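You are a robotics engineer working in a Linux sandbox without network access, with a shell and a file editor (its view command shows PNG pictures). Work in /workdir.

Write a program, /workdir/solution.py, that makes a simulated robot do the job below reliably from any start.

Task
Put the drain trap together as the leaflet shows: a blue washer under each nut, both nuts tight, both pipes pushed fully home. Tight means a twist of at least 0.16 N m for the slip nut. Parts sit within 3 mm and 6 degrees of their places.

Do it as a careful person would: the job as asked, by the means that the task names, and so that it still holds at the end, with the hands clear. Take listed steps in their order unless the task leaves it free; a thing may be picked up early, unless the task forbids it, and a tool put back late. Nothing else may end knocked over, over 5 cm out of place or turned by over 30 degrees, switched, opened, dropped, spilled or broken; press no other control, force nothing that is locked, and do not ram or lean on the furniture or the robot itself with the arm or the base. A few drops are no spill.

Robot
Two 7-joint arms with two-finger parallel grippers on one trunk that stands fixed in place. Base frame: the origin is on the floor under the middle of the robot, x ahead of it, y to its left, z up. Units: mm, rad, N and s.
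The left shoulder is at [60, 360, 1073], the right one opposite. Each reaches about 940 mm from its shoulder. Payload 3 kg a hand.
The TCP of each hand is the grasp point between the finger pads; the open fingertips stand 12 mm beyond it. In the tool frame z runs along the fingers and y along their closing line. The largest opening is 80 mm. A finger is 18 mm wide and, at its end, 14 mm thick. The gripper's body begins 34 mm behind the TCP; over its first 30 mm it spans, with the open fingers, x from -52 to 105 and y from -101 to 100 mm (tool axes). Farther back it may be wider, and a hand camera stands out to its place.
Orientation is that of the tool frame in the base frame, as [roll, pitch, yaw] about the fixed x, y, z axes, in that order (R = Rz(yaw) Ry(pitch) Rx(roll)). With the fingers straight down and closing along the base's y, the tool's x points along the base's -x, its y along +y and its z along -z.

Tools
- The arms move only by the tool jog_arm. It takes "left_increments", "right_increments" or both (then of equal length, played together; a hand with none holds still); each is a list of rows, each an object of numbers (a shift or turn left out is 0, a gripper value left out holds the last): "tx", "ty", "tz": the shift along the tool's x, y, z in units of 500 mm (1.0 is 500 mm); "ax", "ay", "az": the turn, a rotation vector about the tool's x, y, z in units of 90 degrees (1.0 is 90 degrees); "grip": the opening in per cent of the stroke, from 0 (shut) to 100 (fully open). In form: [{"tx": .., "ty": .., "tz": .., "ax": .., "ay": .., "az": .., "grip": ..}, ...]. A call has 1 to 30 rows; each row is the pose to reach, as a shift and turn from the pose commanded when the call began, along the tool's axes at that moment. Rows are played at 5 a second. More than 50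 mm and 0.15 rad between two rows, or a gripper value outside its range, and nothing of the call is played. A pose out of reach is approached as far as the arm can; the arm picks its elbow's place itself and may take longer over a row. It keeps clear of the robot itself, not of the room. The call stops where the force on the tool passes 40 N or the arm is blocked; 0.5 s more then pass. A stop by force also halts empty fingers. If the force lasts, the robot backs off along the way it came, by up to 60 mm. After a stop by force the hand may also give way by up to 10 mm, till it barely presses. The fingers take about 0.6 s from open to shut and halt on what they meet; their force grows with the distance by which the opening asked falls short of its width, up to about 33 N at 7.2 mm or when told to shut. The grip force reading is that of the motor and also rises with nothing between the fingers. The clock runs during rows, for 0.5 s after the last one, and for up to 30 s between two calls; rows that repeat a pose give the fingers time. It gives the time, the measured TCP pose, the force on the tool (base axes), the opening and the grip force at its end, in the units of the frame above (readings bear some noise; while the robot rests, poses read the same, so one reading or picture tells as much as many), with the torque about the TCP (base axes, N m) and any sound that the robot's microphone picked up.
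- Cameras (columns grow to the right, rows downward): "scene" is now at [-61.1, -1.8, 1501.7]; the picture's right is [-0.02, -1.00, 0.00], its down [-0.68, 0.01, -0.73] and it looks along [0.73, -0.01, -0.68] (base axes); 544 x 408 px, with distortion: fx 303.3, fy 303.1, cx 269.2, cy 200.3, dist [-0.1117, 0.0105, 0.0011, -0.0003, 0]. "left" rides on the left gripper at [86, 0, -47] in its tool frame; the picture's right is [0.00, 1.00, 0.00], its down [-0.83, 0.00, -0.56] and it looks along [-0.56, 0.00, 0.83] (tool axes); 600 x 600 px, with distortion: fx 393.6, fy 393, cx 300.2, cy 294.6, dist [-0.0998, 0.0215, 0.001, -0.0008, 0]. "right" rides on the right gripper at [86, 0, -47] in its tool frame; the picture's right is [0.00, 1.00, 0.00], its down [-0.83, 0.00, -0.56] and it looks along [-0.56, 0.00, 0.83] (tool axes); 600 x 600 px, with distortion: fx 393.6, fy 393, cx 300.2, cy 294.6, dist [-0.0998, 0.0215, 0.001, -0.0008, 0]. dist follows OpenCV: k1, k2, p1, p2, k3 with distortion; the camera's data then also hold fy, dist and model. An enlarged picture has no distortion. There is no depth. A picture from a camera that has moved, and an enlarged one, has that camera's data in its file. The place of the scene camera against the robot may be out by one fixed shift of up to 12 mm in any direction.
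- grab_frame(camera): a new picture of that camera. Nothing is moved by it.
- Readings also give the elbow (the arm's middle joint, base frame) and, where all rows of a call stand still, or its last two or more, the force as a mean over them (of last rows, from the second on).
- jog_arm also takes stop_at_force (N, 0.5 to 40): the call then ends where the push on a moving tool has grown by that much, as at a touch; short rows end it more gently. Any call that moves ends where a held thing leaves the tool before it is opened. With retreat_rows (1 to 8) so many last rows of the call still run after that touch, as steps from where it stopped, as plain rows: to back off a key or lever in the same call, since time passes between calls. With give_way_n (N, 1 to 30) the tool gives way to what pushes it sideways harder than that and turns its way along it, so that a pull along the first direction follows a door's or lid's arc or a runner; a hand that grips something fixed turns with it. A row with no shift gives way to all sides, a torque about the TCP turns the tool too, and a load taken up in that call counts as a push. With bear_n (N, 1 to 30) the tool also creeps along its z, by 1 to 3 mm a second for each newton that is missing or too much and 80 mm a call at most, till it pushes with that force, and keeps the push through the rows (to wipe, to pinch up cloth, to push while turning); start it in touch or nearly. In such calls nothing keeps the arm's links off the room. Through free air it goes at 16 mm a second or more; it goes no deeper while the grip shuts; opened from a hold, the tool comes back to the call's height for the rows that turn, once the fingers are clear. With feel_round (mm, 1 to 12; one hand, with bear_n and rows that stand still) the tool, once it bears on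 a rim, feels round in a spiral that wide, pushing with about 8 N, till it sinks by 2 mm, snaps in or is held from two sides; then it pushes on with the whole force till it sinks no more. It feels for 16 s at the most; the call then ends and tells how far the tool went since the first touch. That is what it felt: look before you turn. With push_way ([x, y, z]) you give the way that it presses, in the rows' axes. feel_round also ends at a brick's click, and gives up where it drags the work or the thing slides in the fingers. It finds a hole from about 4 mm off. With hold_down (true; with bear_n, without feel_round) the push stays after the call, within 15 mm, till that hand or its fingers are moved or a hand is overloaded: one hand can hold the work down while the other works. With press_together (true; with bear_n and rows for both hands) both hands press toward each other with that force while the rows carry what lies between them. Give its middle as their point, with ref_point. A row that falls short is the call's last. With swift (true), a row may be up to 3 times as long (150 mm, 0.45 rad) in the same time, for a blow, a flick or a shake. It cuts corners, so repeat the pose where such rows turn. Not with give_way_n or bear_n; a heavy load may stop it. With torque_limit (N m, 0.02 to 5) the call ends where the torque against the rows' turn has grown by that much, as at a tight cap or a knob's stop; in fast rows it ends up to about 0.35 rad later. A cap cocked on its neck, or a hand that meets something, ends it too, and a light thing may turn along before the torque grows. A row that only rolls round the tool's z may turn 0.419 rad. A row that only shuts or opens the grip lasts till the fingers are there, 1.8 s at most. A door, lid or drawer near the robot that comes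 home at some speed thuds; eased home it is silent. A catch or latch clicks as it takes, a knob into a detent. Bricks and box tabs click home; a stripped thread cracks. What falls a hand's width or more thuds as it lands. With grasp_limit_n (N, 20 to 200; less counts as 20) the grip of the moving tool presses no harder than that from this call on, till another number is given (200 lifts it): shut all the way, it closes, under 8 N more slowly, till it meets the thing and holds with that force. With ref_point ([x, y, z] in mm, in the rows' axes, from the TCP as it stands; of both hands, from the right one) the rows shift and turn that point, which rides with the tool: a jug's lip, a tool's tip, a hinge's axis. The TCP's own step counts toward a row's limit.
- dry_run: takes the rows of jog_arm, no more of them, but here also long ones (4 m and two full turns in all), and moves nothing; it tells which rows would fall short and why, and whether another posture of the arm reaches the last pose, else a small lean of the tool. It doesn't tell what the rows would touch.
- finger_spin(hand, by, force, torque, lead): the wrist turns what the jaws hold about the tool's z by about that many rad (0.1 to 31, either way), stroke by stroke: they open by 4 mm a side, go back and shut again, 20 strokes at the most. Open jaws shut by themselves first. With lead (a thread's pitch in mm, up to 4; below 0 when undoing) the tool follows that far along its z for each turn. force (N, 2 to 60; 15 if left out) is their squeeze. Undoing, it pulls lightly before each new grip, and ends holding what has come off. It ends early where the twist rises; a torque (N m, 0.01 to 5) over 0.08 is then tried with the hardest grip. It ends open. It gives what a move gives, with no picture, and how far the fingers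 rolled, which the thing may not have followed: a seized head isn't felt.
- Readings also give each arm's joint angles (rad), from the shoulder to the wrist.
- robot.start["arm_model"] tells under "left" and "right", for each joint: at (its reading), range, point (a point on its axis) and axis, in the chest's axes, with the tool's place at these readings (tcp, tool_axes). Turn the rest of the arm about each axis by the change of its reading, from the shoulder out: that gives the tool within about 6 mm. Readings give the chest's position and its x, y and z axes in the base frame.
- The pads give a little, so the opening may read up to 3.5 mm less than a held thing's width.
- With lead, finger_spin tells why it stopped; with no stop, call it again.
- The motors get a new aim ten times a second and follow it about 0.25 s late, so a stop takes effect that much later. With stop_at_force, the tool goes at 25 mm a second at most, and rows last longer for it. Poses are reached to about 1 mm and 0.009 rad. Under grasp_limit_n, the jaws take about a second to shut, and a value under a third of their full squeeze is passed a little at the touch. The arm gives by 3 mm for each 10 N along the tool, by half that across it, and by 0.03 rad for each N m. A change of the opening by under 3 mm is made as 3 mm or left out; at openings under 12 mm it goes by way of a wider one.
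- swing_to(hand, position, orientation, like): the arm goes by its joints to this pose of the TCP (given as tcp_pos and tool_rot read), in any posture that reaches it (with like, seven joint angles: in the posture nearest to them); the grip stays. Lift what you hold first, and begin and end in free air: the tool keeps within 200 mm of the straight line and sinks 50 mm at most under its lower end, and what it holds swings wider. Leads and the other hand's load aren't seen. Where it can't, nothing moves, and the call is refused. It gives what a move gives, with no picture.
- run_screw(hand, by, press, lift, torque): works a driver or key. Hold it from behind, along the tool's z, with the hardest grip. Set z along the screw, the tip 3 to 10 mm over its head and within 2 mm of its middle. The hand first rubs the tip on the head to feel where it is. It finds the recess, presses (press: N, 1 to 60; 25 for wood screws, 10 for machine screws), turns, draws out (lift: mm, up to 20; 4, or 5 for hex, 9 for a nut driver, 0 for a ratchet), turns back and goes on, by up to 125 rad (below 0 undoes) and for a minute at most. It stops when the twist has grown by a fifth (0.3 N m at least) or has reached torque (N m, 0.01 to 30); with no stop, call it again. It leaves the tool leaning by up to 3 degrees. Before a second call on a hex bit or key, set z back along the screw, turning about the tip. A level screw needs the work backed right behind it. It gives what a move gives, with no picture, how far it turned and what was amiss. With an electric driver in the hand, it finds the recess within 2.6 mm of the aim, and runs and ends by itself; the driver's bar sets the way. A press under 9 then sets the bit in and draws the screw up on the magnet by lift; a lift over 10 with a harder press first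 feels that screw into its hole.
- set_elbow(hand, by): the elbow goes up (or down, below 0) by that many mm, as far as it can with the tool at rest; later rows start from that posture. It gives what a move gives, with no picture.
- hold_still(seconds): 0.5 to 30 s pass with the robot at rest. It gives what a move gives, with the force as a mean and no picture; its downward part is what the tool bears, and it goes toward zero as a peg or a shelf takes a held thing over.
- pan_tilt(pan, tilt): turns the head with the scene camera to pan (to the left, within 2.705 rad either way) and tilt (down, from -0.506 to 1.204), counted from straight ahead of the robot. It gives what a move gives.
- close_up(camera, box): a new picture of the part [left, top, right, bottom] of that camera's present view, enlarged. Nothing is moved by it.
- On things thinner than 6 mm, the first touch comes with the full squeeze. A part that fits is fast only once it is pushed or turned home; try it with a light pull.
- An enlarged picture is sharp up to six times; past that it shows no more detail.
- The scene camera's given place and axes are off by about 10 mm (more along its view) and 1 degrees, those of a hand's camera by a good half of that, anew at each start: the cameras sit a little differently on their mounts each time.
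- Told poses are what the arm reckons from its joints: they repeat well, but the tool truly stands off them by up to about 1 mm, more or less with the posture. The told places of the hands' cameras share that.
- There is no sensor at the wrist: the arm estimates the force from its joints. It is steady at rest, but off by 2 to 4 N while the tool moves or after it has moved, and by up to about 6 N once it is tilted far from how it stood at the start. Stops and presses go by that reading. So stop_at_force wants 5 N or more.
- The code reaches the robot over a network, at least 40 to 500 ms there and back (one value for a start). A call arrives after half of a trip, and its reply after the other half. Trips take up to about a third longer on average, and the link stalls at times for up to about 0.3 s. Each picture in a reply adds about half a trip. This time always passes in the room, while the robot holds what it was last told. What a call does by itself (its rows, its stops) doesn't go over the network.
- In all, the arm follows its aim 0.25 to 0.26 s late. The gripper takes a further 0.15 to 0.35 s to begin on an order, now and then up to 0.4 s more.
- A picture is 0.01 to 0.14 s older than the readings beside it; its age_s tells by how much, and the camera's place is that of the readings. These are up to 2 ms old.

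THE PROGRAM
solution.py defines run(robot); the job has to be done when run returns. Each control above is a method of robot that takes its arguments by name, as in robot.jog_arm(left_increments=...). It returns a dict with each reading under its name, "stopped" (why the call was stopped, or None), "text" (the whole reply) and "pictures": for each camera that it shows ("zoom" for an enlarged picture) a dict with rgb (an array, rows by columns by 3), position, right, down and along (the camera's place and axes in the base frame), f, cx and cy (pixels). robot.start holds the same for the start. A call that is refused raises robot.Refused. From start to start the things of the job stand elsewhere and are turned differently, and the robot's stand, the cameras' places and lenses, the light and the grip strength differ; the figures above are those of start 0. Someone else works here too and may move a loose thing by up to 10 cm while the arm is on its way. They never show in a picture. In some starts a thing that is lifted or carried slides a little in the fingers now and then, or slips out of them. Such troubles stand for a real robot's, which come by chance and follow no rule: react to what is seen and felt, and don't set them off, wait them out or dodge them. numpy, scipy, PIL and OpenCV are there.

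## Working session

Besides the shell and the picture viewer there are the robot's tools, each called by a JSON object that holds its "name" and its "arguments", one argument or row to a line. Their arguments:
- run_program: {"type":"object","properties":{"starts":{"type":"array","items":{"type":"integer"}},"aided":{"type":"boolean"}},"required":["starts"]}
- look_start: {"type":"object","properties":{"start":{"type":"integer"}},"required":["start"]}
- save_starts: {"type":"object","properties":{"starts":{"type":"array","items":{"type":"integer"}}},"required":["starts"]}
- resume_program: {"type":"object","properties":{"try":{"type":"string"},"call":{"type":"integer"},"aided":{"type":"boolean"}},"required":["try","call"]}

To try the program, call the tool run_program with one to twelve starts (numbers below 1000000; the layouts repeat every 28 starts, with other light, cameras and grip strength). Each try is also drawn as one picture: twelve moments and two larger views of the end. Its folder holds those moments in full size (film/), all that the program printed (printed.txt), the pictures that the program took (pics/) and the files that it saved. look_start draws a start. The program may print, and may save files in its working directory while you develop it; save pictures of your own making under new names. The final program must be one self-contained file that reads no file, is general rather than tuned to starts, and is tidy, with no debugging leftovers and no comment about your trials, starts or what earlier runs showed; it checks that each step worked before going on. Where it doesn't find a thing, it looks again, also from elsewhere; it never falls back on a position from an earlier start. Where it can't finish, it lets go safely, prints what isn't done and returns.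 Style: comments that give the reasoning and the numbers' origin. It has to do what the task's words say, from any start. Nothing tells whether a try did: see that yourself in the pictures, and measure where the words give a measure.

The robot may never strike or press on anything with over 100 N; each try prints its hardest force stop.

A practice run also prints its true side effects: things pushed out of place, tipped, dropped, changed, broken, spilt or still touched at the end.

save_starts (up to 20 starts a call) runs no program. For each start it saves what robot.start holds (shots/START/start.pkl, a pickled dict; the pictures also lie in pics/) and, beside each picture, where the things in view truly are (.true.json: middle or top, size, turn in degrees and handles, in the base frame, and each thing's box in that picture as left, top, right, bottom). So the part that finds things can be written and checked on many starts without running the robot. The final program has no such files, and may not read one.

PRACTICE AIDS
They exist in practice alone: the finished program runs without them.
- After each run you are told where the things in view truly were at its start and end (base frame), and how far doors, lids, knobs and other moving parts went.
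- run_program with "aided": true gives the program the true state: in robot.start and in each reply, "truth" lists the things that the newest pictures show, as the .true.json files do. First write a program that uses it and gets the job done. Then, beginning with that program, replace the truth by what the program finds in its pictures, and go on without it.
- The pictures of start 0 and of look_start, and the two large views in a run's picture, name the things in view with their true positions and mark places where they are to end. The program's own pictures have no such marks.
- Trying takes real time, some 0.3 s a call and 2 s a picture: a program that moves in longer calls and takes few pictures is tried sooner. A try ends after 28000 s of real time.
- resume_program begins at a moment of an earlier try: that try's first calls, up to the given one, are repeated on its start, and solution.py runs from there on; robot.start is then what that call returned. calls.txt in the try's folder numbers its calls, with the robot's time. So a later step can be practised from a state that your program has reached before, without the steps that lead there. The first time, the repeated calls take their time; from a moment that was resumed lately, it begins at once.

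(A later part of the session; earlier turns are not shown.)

View /workdir/pics/all.png

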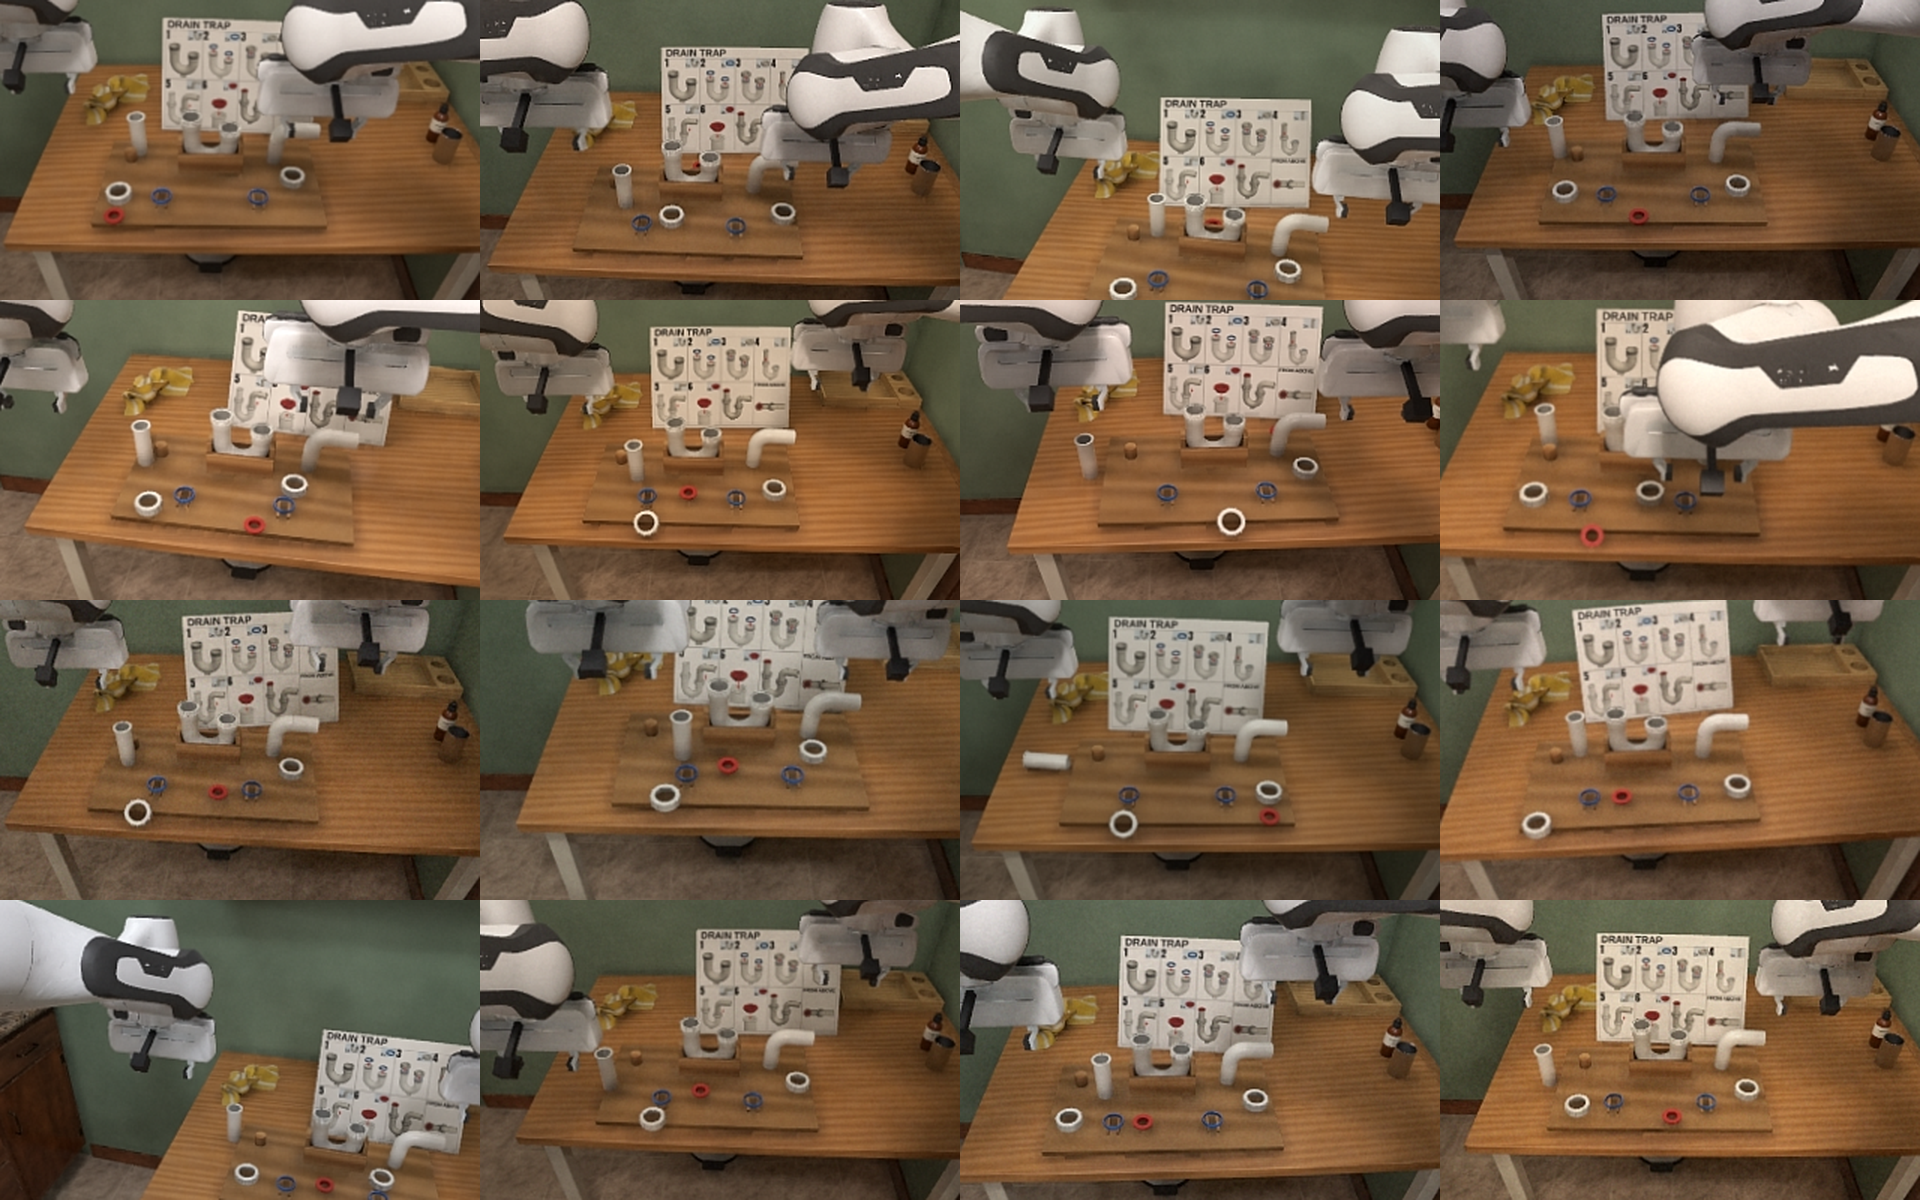

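```bash
cd /workdir; cat > tab2.py <<'E'
import json,pickle
for s in range(28):
    T={}
    for c in ['scene','left','right']:
        for t in json.load(open(f'shots/{s}/pics/000_{c}.true.json'))['things']:
            T[(t['name'],tuple(t['centre']))]=t
    y0=[t['centre'][1]+200 for t in T.values() if t['name']=='outlet elbow'][0]
    out=f'{s:2d} y0={y0:4.0f} '
    for k in sorted(T):
        t=T[k]; c=t['centre']
        if t['name'] in('trap bend','trap board'): continue
        if t['name']=='slip washer' and c[0]==668 and abs(c[1]-y0)==110: continue
        if t['name']=='outlet elbow' and c[0]==813 and t['yaw']==-90: continue
        out+=f"| {t['name'].split()[1][:4]} {c[0]:.0f},{c[1]-y0:.0f},{c[2]:.0f}"+(f" T{t['tilt']} " if t['tilt'] else ' ')
    print(out)
E
python3 tab2.py
cat > solution.py <<'E'
import numpy as np
def run(robot):
    r=robot.swing_to(hand='right',position=[560,-350,1150],orientation=[np.pi,0,np.pi])
    print(r['text'])
    r=robot.close_up(camera='scene',box=[220,85,320,185])
    print(r['text'], r['pictures']['zoom'].keys())
    r=robot.close_up(camera='scene',box=[225,88,275,138])
    r=robot.swing_to(hand='left',position=[740,20,1060],orientation=[np.pi,0.35,np.pi])
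    print(r['text'])
    r=robot.grab_frame(camera='left')
    print(r['text'])
    for box in ([100,100,500,500],[150,150,300,300],[300,150,450,300],[150,300,300,450],[300,300,450,450]):
        r=robot.close_up(camera='left',box=box)
    print(r['text'])
    r=robot.jog_arm(left_increments=[{'tz':-0.02}])
    print(r['text'],r['pictures'].keys())
    print(r.get('truth'))
E
```

```text
 0 y0=  15 | wash 607,209,764 | tail 844,183,812 | nut 678,210,768 | nut 738,-197,768 
 1 y0=  65 | wash 888,-21,764 | tail 743,160,812 | nut 694,42,768 | nut 715,-225,768 
 2 y0=  65 | wash 879,7,764 | tail 839,144,812 | nut 624,179,768 | nut 737,-178,768 
 3 y0=  15 | wash 600,32,764 | tail 829,249,812 | nut 678,210,768 | nut 701,-202,768 
 4 y0= 115 | wash 602,-53,764 | tail 779,231,812 | nut 631,182,768 | nut 735,-129,768 
 5 y0=  65 | wash 684,9,764 | tail 748,146,812 | nut 583,101,764 T31 | nut 701,-207,768 
 6 y0= -85 | wash 885,-175,764 | tail 767,297,794 | nut 582,-23,763 T29 | nut 742,-214,768 
 7 y0=  65 | wash 580,75,755 T44 | tail 852,207,812 | nut 678,210,768 | nut 689,-36,768 
 8 y0= 115 | wash 654,-33,764 | tail 755,199,812 | nut 582,136,763 T29 | nut 745,-202,768 
 9 y0= -35 | wash 695,24,764 | tail 736,122,812 | nut 600,149,768 | nut 744,-162,768 
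10 y0=  15 | wash 602,-201,764 | tail 796,328,761 T88 | nut 584,115,764 T31 | nut 678,-210,768 
11 y0=  15 | wash 666,39,764 | tail 841,144,812 | nut 594,217,768 | nut 684,-223,768 
12 y0= -35 | wash 687,17,764 | tail 836,280,794 | nut 678,210,768 | nut 738,-121,768 
13 y0=  65 | wash 697,18,764 | tail 715,249,812 | nut 599,122,768 | nut 739,-224,768 
14 y0=  15 | wash 666,45,764 | tail 771,137,812 | nut 678,210,768 | nut 730,-217,768 
15 y0=  15 | wash 621,-29,764 | tail 766,288,794 | nut 654,195,768 | nut 712,-213,768 
16 y0= -85 | wash 645,179,764 | tail 741,337,761 T88 | nut 581,91,763 T28 | nut 706,-205,768 
17 y0=  15 | wash 578,-125,754 T40 | tail 794,288,794 | nut 582,210,763 T30 | nut 730,-213,768 
18 y0=  65 | wash 600,36,764 | tail 753,113,812 | nut 632,203,768 | nut 723,-187,768 
19 y0= 115 | wash 640,3,764 | tail 819,291,794 | nut 678,210,768 | nut 719,-220,768 
20 y0= -85 | wash 628,-11,764 | tail 722,288,794 | nut 619,190,768 | nut 732,-189,768 
21 y0=  15 | wash 600,206,764 | tail 792,288,794 | nut 747,-174,768 | nut 882,88,768 
22 y0= -85 | wash 579,-24,754 T42 | tail 768,168,812 | nut 602,214,768 | nut 741,-137,768 
23 y0=  15 | wash 707,32,764 | tail 741,235,812 | nut 583,12,763 T30 | nut 749,-161,768 
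24 y0= 115 | wash 619,29,764 | tail 714,300,794 | nut 605,183,768 | nut 720,-225,768 
25 y0=  15 | wash 601,146,764 | tail 853,224,812 | nut 637,22,768 | nut 725,-205,768 
26 y0=  15 | wash 613,-43,764 | tail 734,118,812 | nut 583,76,764 T31 | nut 678,-210,768 
27 y0=  65 | wash 877,-40,764 | tail 737,228,812 | nut 619,220,768 | nut 722,-187,768 
```

{"name": "run_program", "arguments": {
  "starts": [0],
  "aided": true
}}

```text
start 0: the program ran to its end; ended at 6 s after 11 calls; force stops 0; side effects: none; picture: runs/004_start0/film.png
truly, at the start (base frame, mm): slip washer middle [668.0, 125.0, 770.0], turned -90.0 degrees; slip washer middle [668.0, -95.0, 770.0], turned -90.0 degrees; flanged tailpiece middle [844.0, 198.0, 812.0], turned -80.0 degrees; outlet elbow middle [813.0, -185.0, 815.0], turned -90.0 degrees; flange washer middle [607.0, 224.0, 764.0], turned 95.0 degrees; slip nut middle [678.0, 225.0, 768.0], turned -90.0 degrees; slip nut middle [738.0, -182.0, 768.0], turned -122.0 degrees; trap bend middle [793.0, 15.0, 832.0], turned -90.0 degrees
truly, at the end (base frame, mm): slip washer middle [668.0, 125.0, 770.0], turned -90.0 degrees; slip washer middle [668.0, -95.0, 770.0], turned -90.0 degrees; flanged tailpiece middle [844.0, 198.0, 812.0], turned -80.0 degrees; outlet elbow middle [813.0, -185.0, 815.0], turned -90.0 degrees; flange washer middle [607.0, 224.0, 764.0], turned 95.0 degrees; slip nut middle [678.0, 225.0, 768.0], turned -90.0 degrees; slip nut middle [738.0, -182.0, 768.0], turned -122.0 degrees; trap bend middle [793.0, 15.0, 832.0], turned -90.0 degrees; trap board middle [743.0, 15.0, 789.0], turned -90.0 degrees; drain trap leaflet middle [1050.0, -59.0, 873.0], turned -93.0 degrees
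.25, 0.054]
right_elbow: [81.1, -372.0, 1399.0]
chest position: [-0.0, -0.1, 1072.9]
chest axes: [[1.0, -0.0003, 0.0], [0.0003, 1.0, 0.0001], [0.0, -0.0001, 1.0]]
head pan, tilt: [-0.017, 0.749]
taken
3.87 times; it has an f, cx and cy of its own
time: 5.8
left_tcp_pos: [736.2, 20.1, 1069.1]
left_tool_rot: [3.14, 0.347, 3.141]
left_wrist_force: [1.1, 0.1, 2.1]
left_wrist_torque: [0.11, 0.14, -0.15]
left_opening: 79.9
left_gripper_force: 0.0
left_joint angles: [0.482, 0.504, 0.016, 1.457, -0.223, 0.885, 0.611]
left_elbow: [258.9, 254.9, 1309.9]
right_tcp_pos: [559.9, -350.0, 1150.0]
right_tool_rot: [-3.141, 0.003, 3.14]
right_wrist_force: [1.6, -0.5, 0.9]
right_wrist_torque: [-0.02, 0.09, 0.03]
right_opening: 79.9
right_gripper_force: 0.0
right_joint angles: [0.232, -0.195, -0.197, 2.08, -0.04, 1.25, 0.054]
right_elbow: [81.1, -372.0, 1399.0]
left joints allow a turn about the tool's z of: [4.538, -1.571]
chest position: [-0.1, -0.0, 1072.9]
chest axes: [[1.0, 0.0, 0.0001], [0.0, 1.0, 0.0], [-0.0001, 0.0, 1.0]]
head pan, tilt: [-0.017, 0.749] dict_keys([])
[{'name': 'slip washer', 'centre': [668.0, 125.0, 770.0], 'size': [46.0, 46.0, 8.0], 'yaw': -90.0, 'tilt': 0, 'foot_top_z': [766.0, 774.0]}, {'name': 'slip washer', 'centre': [668.0, -95.0, 770.0], 'size': [46.0, 46.0, 8.0], 'yaw': -90.0, 'tilt': 0, 'foot_top_z': [766.0, 774.0]}, {'name': 'flanged tailpiece', 'centre': [844.0, 198.0, 812.0], 'size': [44.0, 44.0, 108.0], 'yaw': -80.0, 'tilt': 0, 'foot_top_z': [758.0, 866.0]}, {'name': 'outlet elbow', 'centre': [813.0, -185.0, 815.0], 'size': [114.0, 38.0, 116.0], 'yaw': -90.0, 'tilt': 3, 'foot_top_z': [753.0, 876.0]}, {'name': 'flange washer', 'centre': [607.0, 224.0, 764.0], 'size': [44.0, 44.0, 13.0], 'yaw': 95.0, 'tilt': 0, 'foot_top_z': [758.0, 771.0]}, {'name': 'slip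 nut', 'centre': [678.0, 225.0, 768.0], 'size': [60.0, 60.0, 20.0], 'yaw': -90.0, 'tilt': 0, 'foot_top_z': [758.0, 777.0]}, {'name': 'slip nut', 'centre': [738.0, -182.0, 768.0], 'size': [60.0, 60.0, 20.0], 'yaw': -122.0, 'tilt': 0, 'foot_top_z': [758.0, 777.0]}, {'name': 'trap bend', 'centre': [793.0, 15.0, 832.0], 'size': [141.0, 51.0, 148.0], 'yaw': -90.0, 'tilt': 0, 'foot_top_z': [758.0, 906.0]}, {'name': 'trap board', 'centre': [743.0, 15.0, 789.0], 'size': [520.0, 300.0, 98.0], 'yaw': -90.0, 'tilt': 0, 'foot_top_z': [740.0, 838.0]}, {'name': 'drain trap leaflet', 'centre': [1050.0, -59.0, 873.0], 'size': [420.0, 193.0, 265.0], 'yaw': -93.0, 'tilt': 0, 'foot_top_z': [740.0, 1005.0]}]
```

```bash
cd /workdir; ls -R runs/004_start0; cat runs/004_start0/calls.txt; cat runs/004_start0/pics/*zoom*.json | head -c 1500
```

```text
runs/004_start0:
calls.txt
film
film.png
pics
printed.txt
solution.py

runs/004_start0/film:
00_0s.png
01_0s.png
02_0s.png
03_6s.png
04_6s.png
05_6s.png
06_6s.png
07_6s.png
08_6s.png
09_6s.png
10_6s.png
11_6s.png

runs/004_start0/pics:
000_left.json
000_left.png
000_right.json
000_right.png
000_scene.json
000_scene.png
002_zoom.json
002_zoom.png
003_zoom.json
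003_zoom.png
005_left.json
005_left.png
006_zoom.json
006_zoom.png
007_zoom.json
007_zoom.png
008_zoom.json
008_zoom.png
009_zoom.json
009_zoom.png
010_zoom.json
010_zoom.png
1 1.5 s swing_to
2 1.6 s close_up
3 1.8 s close_up
4 3.7 s swing_to
5 3.8 s grab_frame
6 4.0 s close_up
7 4.2 s close_up
8 4.4 s close_up
9 4.6 s close_up
10 4.8 s close_up
11 5.8 s jog_arm
{"position": [-61.2, -1.8, 1501.7], "right": [-0.018, -0.9998, 0.0], "down": [-0.6801, 0.0122, -0.733], "along": [0.7329, -0.0132, -0.6802], "f": 1211.0, "cx": 268.5, "cy": 470.6, "age_s": 0.032}{"position": [-61.1, -1.8, 1501.7], "right": [-0.0179, -0.9998, 0.0], "down": [-0.6802, 0.0122, -0.733], "along": [0.7328, -0.0131, -0.6803], "f": 2391.9, "cx": 426.1, "cy": 904.0, "age_s": 0.042}{"position": [643.4, 19.3, 1075.9], "right": [-0.002, 1.0, 0.0015], "down": [0.5873, -0.0, 0.8093], "along": [0.8093, 0.0025, -0.5873], "f": 559.5, "cx": 299.7, "cy": 292.2, "age_s": 0.037}{"position": [643.4, 19.5, 1075.9], "right": [-0.002, 1.0, 0.0011], "down": [0.5872, 0.0003, 0.8094], "along": [0.8094, 0.0023, -0.5872], "f": 1528.6, "cx": 600.1, "cy": 578.7, "age_s": 0.037}{"position": [643.8, 19.8, 1075.9], "right": [-0.0019, 1.0, 0.001], "down": [0.5872, 0.0002, 0.8094], "along": [0.8094, 0.0022, -0.5872], "f": 1525.9, "cx": 0.9, "cy": 578.8, "age_s": 0.037}{"position": [643.8, 19.8, 1075.9], "right": [-0.0019, 1.0, 0.0011], "down": [0.5872, 0.0002, 0.8094], "along": [0.8094, 0.0022, -0.5872], "f": 1526.8, "cx": 599.7, "cy": -20.9, "age_s": 0.037}{"position": [643.8, 19.8, 1076.0], "right": [-0.0019, 1.0, 0.0011], "down": [0.5872, 0.0002, 0.8094], "along": [0.8094, 0.0022, -0.5872], "f": 1525.0, "cx": 1.1, "cy": -20.9, "age_s": 0.047}
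```

View /workdir/runs/004_start0/film.png

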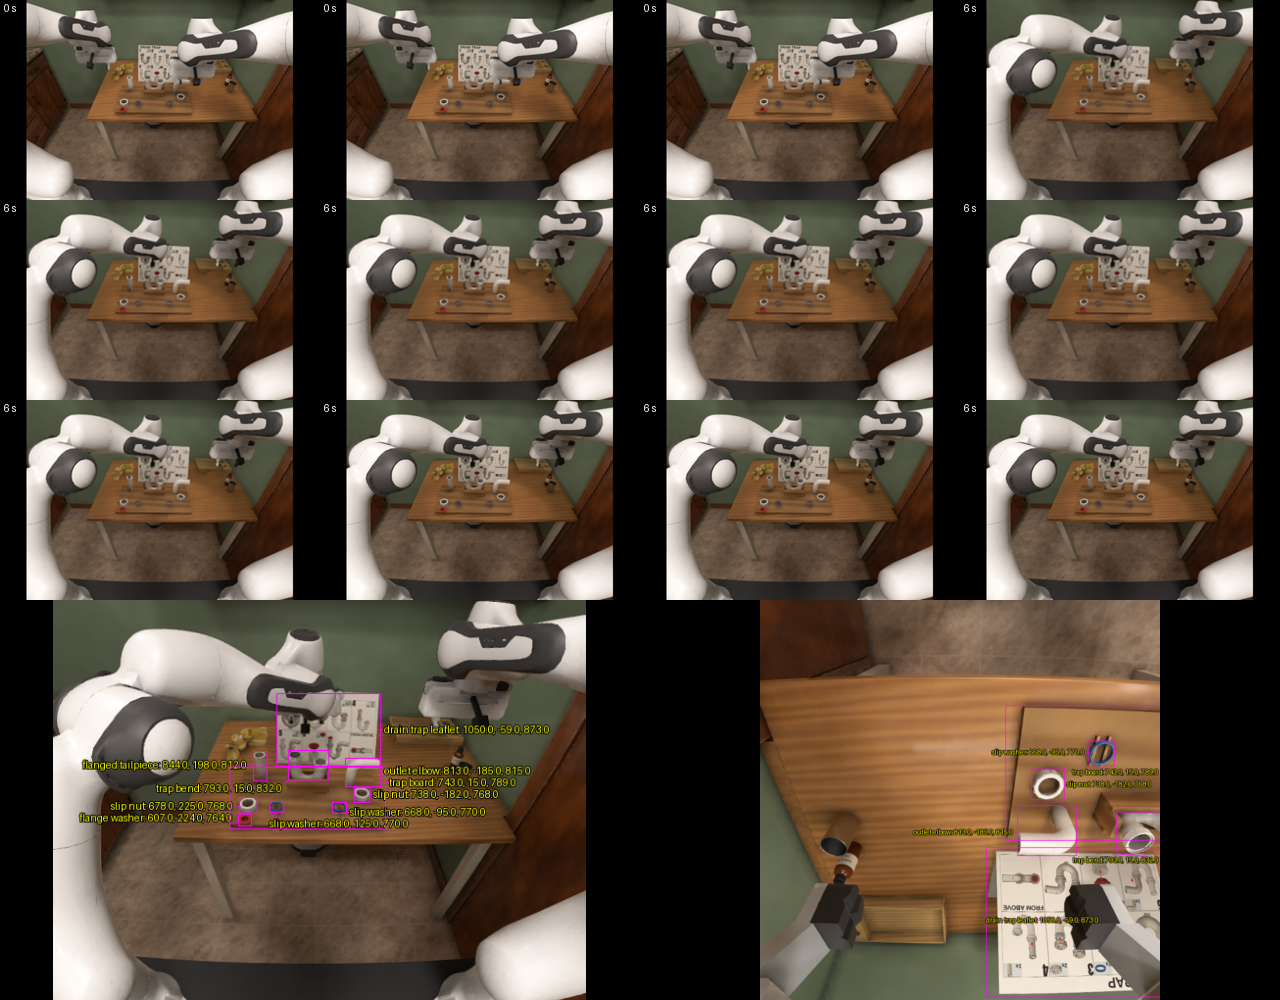

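```bash
cd /workdir; cat > mont.py <<'E'
import sys
from PIL import Image
# usage: mont.py out cols size files... (suffix :r rotates 180)
out,cols,size=sys.argv[1],int(sys.argv[2]),int(sys.argv[3])
ims=[]
for f in sys.argv[4:]:
    rot=f.endswith(':r'); f=f[:-2] if rot else f
    im=Image.open(f).convert('RGB')
    if rot: im=im.rotate(180)
    s=size/max(im.size); ims.append(im.resize((int(im.width*s),int(im.height*s)),Image.LANCZOS))
rows=(len(ims)+cols-1)//cols
h=max(i.height for i in ims)
W=Image.new('RGB',(cols*size,rows*h))
for i,im in enumerate(ims): W.paste(im,(i%cols*size,i//cols*h))
W.save(out)
E
P=runs/004_start0/pics; python3 mont.py pics/m.png 2 800 $P/002_zoom.png $P/006_zoom.png:r
```

```text
(no output)
```

View /workdir/pics/m.png

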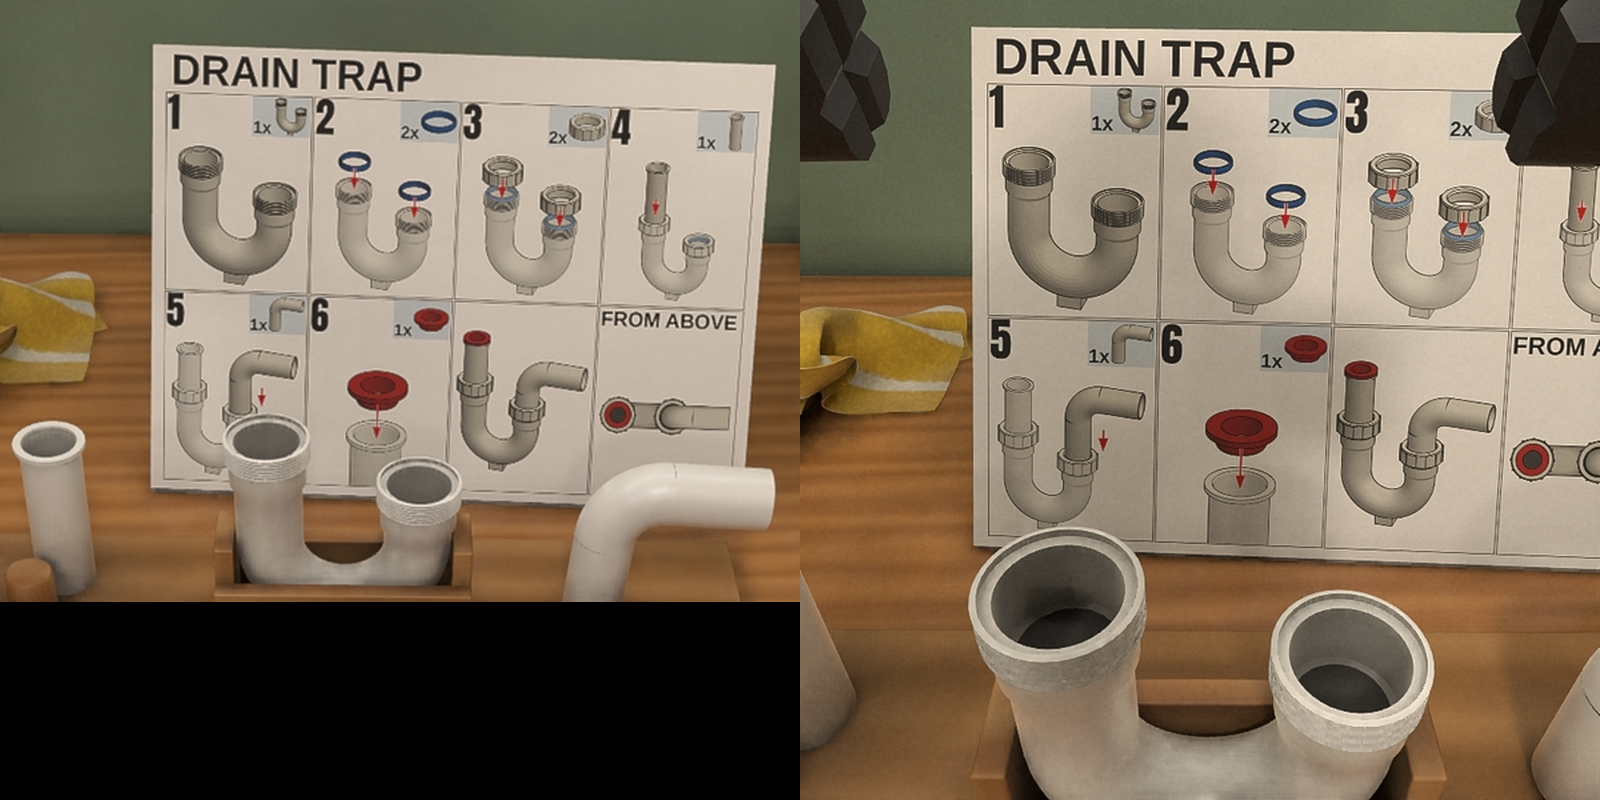

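```bash
cd /workdir; P=runs/004_start0/pics; python3 mont.py pics/m.png 2 600 $P/010_zoom.png:r $P/009_zoom.png:r $P/008_zoom.png:r $P/007_zoom.png:r; cat runs/004_start0/printed.txt | head -30
```

```text
time: 1.5
left_tcp_pos: [608.0, 303.6, 1092.1]
left_tool_rot: [-3.141, 0.0, 3.141]
left_wrist_force: [1.0, 1.2, -1.4]
left_wrist_torque: [-0.2, 0.18, 0.02]
left_opening: 79.9
left_gripper_force: 0.1
left_joint angles: [0.044, -0.005, 0.058, 2.019, 0.0, 1.127, 0.103]
left_elbow: [139.8, 352.0, 1389.1]
right_tcp_pos: [559.9, -350.4, 1150.0]
right_tool_rot: [3.139, 0.004, 3.139]
right_wrist_force: [0.6, -0.4, 1.5]
right_wrist_torque: [-0.15, -0.09, -0.02]
right_opening: 79.9
right_gripper_force: 0.0
right_joint angles: [0.232, -0.195, -0.197, 2.08, -0.038, 1.25, 0.052]
right_elbow: [81.1, -372.0, 1399.0]
chest position: [-0.0, -0.1, 1072.9]
chest axes: [[1.0, -0.0001, 0.0], [0.0001, 1.0, 0.0], [0.0, 0.0, 1.0]]
head pan, tilt: [-0.017, 0.749]
3.99 times; it has an f, cx and cy of its own dict_keys(['position', 'right', 'down', 'along', 'f', 'cx', 'cy', 'age_s', 'rgb'])
time: 3.7
left_tcp_pos: [740.3, 19.6, 1060.5]
left_tool_rot: [3.136, 0.346, 3.141]
left_wrist_force: [-0.3, 0.6, 0.6]
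left_wrist_torque: [0.0, 0.15, -0.17]
left_opening: 79.9
left_gripper_force: 0.1
left_joint angles: [0.482, 0.524, 0.014, 1.45, -0.225, 0.876, 0.613]
left_elbow: [263.0, 253.1, 1304.9]
```

View /workdir/pics/m.png

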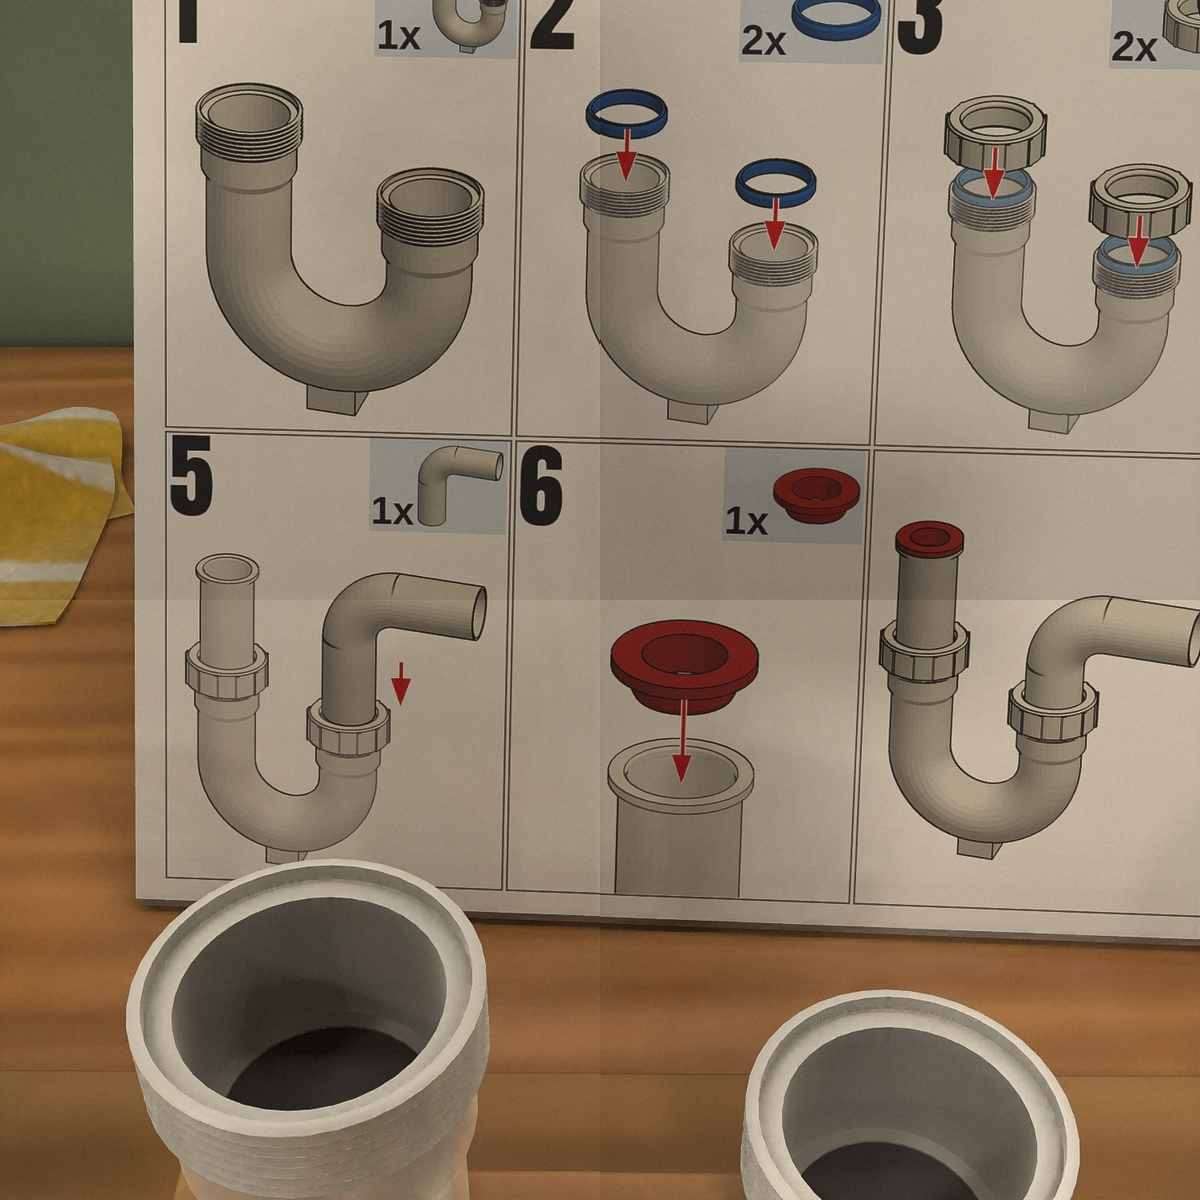

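```bash
mkdir -p /workdir/dev; cd /workdir/dev; cat > base.py <<'E'
import numpy as np, cv2, pickle, time
from scipy.spatial.transform import Rotation as Rot

def rotv(v): return Rot.from_rotvec(np.asarray(v,float)).as_matrix()
def Rz(a): return rotv([0,0,a])
def Ry(a): return rotv([0,a,0])
def Rx(a): return rotv([a,0,0])
DOWN=np.diag([-1.,1,-1])
def tool(yaw=0,lean=0,side=0):
    return Rz(np.radians(yaw))@Ry(-np.radians(lean))@Rx(np.radians(side))@DOWN
np.set_printoptions(precision=2,suppress=True,linewidth=200)
class Bot:
    def __init__(s,robot):
        s.r=robot; s.last=dict(robot.start); s.n=0; s.log=[]
    def call(s,name,**k):
        r=getattr(s.r,name)(**k); s.n+=1
        s.last.update(r)
        s.log.append((s.n,name,{a:b for a,b in s.last.items() if a not in('pictures','arm_model')}))
        pickle.dump(s.log,open('log.pkl','wb'))
        return r
    def pose(s,h):
        return np.array(s.last[h+'_tcp_pos']),Rot.from_euler('xyz',s.last[h+'_tool_rot']).as_matrix()
    def rows(s,h,p,R=None,grip=None,step=40,turn=0.13):
        p0,R0=s.pose(h); R=R0 if R is None else R
        d=R0.T@(np.asarray(p,float)-p0); w=Rot.from_matrix(R0.T@R).as_rotvec()
        n=int(max(1,np.ceil(np.linalg.norm(d)/step),np.ceil(np.linalg.norm(w)/turn)))
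        out=[]
        for i in range(1,n+1):
            row=dict(zip(['tx','ty','tz','ax','ay','az'],[float(x) for x in np.r_[d/500,w/(np.pi/2)]*i/n]))
            if grip is not None: row['grip']=grip/0.8
            out.append(row)
        return out
    def move(s,h,p,R=None,grip=None,step=40,turn=0.13,tag='',**k):
        while True:
            rows=s.rows(h,p,R,grip,step,turn)
            r=s.call('jog_arm',**{h+'_increments':rows[:30]},**k)
            if len(rows)<=30 or r['stopped']: break
        s.show(h,tag or 'move',r); return r
    def grip(s,h,g,**k):
        r=s.call('jog_arm',**{h+'_increments':[{'grip':g/0.8}]*3},**k); s.show(h,'grip',r); return r
    def show(s,h,tag,r):
        L=s.last
        extra=[l for l in r['text'].split('\n') if not l.startswith(('time','left_','right_','chest','head','left joints','right joints'))]
        print(s.n,tag,L[h+'_tcp_pos'],L[h+'_tool_rot'],'F',L[h+'_wrist_force'],'T',L[h+'_wrist_torque'],'o',L[h+'_opening'],L[h+'_gripper_force'],r['stopped'] or '',extra or '')
    def swing(s,h,p,R,**k):
        r=s.call('swing_to',hand=h,position=[float(x) for x in p],orientation=[float(x) for x in Rot.from_matrix(R).as_euler('xyz')],**k); s.show(h,'swing',r); return r
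    def grab(s,c): return s.call('grab_frame',camera=c)['pictures'][c]
    def zoom(s,h,P,rad):
        p,R=s.pose(h); q=R.T@(np.asarray(P,float)-p)-[86,0,-47]
        z=q@[-0.562,0,0.827]; u=300+393*q[1]/z; v=295+393*(q@[-0.827,0,-0.562])/z; w=max(50,393*rad/z)
        u=np.clip(u,w,600-w); v=np.clip(v,w,600-w)
        return s.call('close_up',camera=h,box=[int(u-w),int(v-w),int(u+w),int(v+w)])['pictures']['zoom']
    def view(s,h,P,R,dist):
        # put the camera's axis on P
        c=np.array([86,0,-47])+dist*np.array([-0.562,0,0.827])
        return s.move(h,np.asarray(P)-R@c,R)
E
cat > e1.py <<'E'
def run(robot):
    b=Bot(robot); y0=115
    for y in (160,70,40,20,10,-10):
        for z in (910,):
            r=robot.dry_run(left_increments=b.rows('left',[793,y,z],tool(-20)))
            print(y,z,np.hypot(733,360-y),r['text'], [k for k in r])
    b.move('right',[480,-300,1100])
    b.view('left',[668,225,770],tool(-20,30),200); b.zoom('left',[668,225,770],40)
    b.view('left',[602,62,765],tool(-30,30),220); b.zoom('left',[602,62,765],40); b.grab('left')
    b.view('left',[631,297,768],tool(0,30),220); b.zoom('left',[631,297,768],40)
    b.move('left',[600,250,1050],tool())
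    b.view('left',[793,115,830],tool(-80,10),330); b.zoom('left',[793,115,830],130)
    b.move('left',[600,100,1050],tool())
    b.move('left',[740,115,1050],tool(0,-20)); b.grab('left'); b.zoom('left',[793,115,830],130)
    b.move('left',[560,130,1000],tool(0,0))
    b.view('right',[560,130,1050],tool(90,50),350); b.grab('right'); b.zoom('right',[560,130,1010],50)
    b.move('left',[560,130,1000],tool(-90,0)); b.grab('right'); b.zoom('right',[560,130,1010],60)
    b.grip('left',0); b.zoom('right',[560,130,1010],50); b.grab('left')
E
cat base.py e1.py > ../solution.py
```

```text
(no output)
```

{"name": "run_program", "arguments": {
  "starts": [4],
  "aided": true
}}

```text
start 4: the program ran to its end; ended at 32 s after 31 calls; force stops 0; side effects: none; picture: runs/005_start4/film.png
truly, at the start (base frame, mm): slip washer middle [668.0, 225.0, 770.0], turned -90.0 degrees; slip washer middle [668.0, 5.0, 770.0], turned -90.0 degrees; flanged tailpiece middle [779.0, 346.0, 812.0], turned 169.0 degrees; outlet elbow middle [813.0, -85.0, 815.0], turned -90.0 degrees; flange washer middle [602.0, 62.0, 764.0], turned 162.0 degrees; slip nut middle [631.0, 297.0, 768.0], turned 105.0 degrees; slip nut middle [735.0, -14.0, 768.0], turned -89.0 degrees
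truly, at the end (base frame, mm): slip washer middle [668.0, 225.0, 770.0], turned -90.0 degrees; slip washer middle [668.0, 5.0, 770.0], turned -90.0 degrees; flanged tailpiece middle [779.0, 346.0, 812.0], turned 169.0 degrees; outlet elbow middle [813.0, -85.0, 815.0], turned -90.0 degrees; flange washer middle [602.0, 62.0, 764.0], turned 162.0 degrees; slip nut middle [631.0, 297.0, 768.0], turned 105.0 degrees; slip nut middle [735.0, -14.0, 768.0], turned -89.0 degrees; trap bend middle [793.0, 115.0, 832.0], turned -90.0 degrees; trap board middle [743.0, 115.0, 789.0], turned -90.0 degrees
every row is in reach ['stopped', 'text', 'every row is in reach', 'truth', 'pictures']
70 910 788.2823098357593 every row is in reach ['stopped', 'text', 'every row is in reach', 'truth', 'pictures']
40 910 799.8056013807355 every row is in reach ['stopped', 'text', 'every row is in reach', 'truth', 'pictures']
20 910 808.0154701489322 every row is in reach ['stopped', 'text', 'every row is in reach', 'truth', 'pictures']
10 910 812.2739685598696 left hand would fall short: row 14 (row 14: the arm is stretched; short by 7.0 mm and 0.0 rad; no clear posture reaches the last pose from here; it does with the tool turned by [-0.175, -0.489, 0.0] rad about the base axes) ['stopped', 'text', 'left hand would fall short', 'truth', 'pictures']
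-10 910 821.0901290357838 left hand would fall short: row 14 (row 14: the arm is stretched; short by 19.0 mm and 0.017 rad; no clear posture reaches the last pose from here; it does with the tool turned by [-0.175, -0.489, 0.0] rad about the base axes) ['stopped', 'text', 'left hand would fall short', 'truth', 'pictures']
1 move [479.4, -300.2, 1099.2] [3.138, 0.0, -3.141] F [-1.3, 1.2, -0.2] T [-0.21, -0.25, -0.01] o 79.9 0.1  
2 move [591.2, 253.2, 859.3] [3.134, 0.522, 2.793] F [-1.4, -0.1, -1.7] T [-0.04, -0.09, 0.0] o 79.9 0.1  
4 move [514.4, 112.3, 864.4] [-3.14, 0.529, 2.62] F [-1.4, -0.1, -2.6] T [-0.17, -0.18, -0.09] o 79.9 0.1  
7 move [531.7, 297.0, 865.3] [-3.14, 0.52, 3.14] F [-1.4, -1.5, -1.9] T [0.21, -0.36, 0.01] o 79.9 0.1  
9 move [600.2, 250.1, 1049.9] [-3.136, 0.002, 3.135] F [-1.1, -0.3, -1.2] T [-0.04, -0.04, -0.07] o 79.9 0.1  
10 move [769.4, 249.8, 1034.8] [-3.135, 0.171, 1.749] F [-1.4, -0.3, -0.4] T [-0.11, -0.09, 0.07] o 79.9 0.0  
12 move [599.9, 100.7, 1049.1] [3.138, 0.004, -3.14] F [-0.4, 0.0, 0.0] T [-0.05, 0.01, -0.02] o 79.9 0.1  
13 move [729.2, 114.4, 1050.1] [-3.139, -0.321, 3.142] F [-0.4, 0.5, 0.4] T [-0.02, 0.09, 0.13] o 79.9 0.0  ['left hand out of reach, approached as far as the arm can: row 4 (row 4: the arm is stretched; short by 11.0 mm and 0.035 rad)']
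16 move [559.5, 130.1, 999.5] [3.138, 0.003, 3.138] F [0.2, -1.4, -0.3] T [0.13, 0.03, -0.06] o 79.9 0.1  
17 move [560.0, -127.1, 1122.0] [-3.133, 0.873, -1.564] F [-1.9, -2.1, 1.2] T [0.06, -0.12, -0.08] o 79.9 0.1  
20 move [560.3, 130.5, 999.9] [-3.138, 0.0, 1.573] F [0.0, -0.7, -0.9] T [0.12, 0.01, -0.17] o 79.9 0.0  
23 grip [560.3, 130.4, 999.8] [-3.138, 0.0, 1.574] F [-0.1, -0.5, -0.9] T [0.07, 0.01, -0.14] o 0.0 21.3
```

```bash
cd /workdir; P=runs/005_start4/pics; ls $P | grep png | tr '\n' ' '; python3 mont.py pics/m.png 4 480 $(ls $P/*.png | grep -v 000_ | sed 's/$/:r/')
```

```text
000_left.png 000_right.png 000_scene.png 009_zoom.png 012_zoom.png 013_left.png 015_zoom.png 019_zoom.png 023_left.png 024_zoom.png 028_right.png 029_zoom.png 031_right.png 032_zoom.png 035_zoom.png 036_left.png 
```

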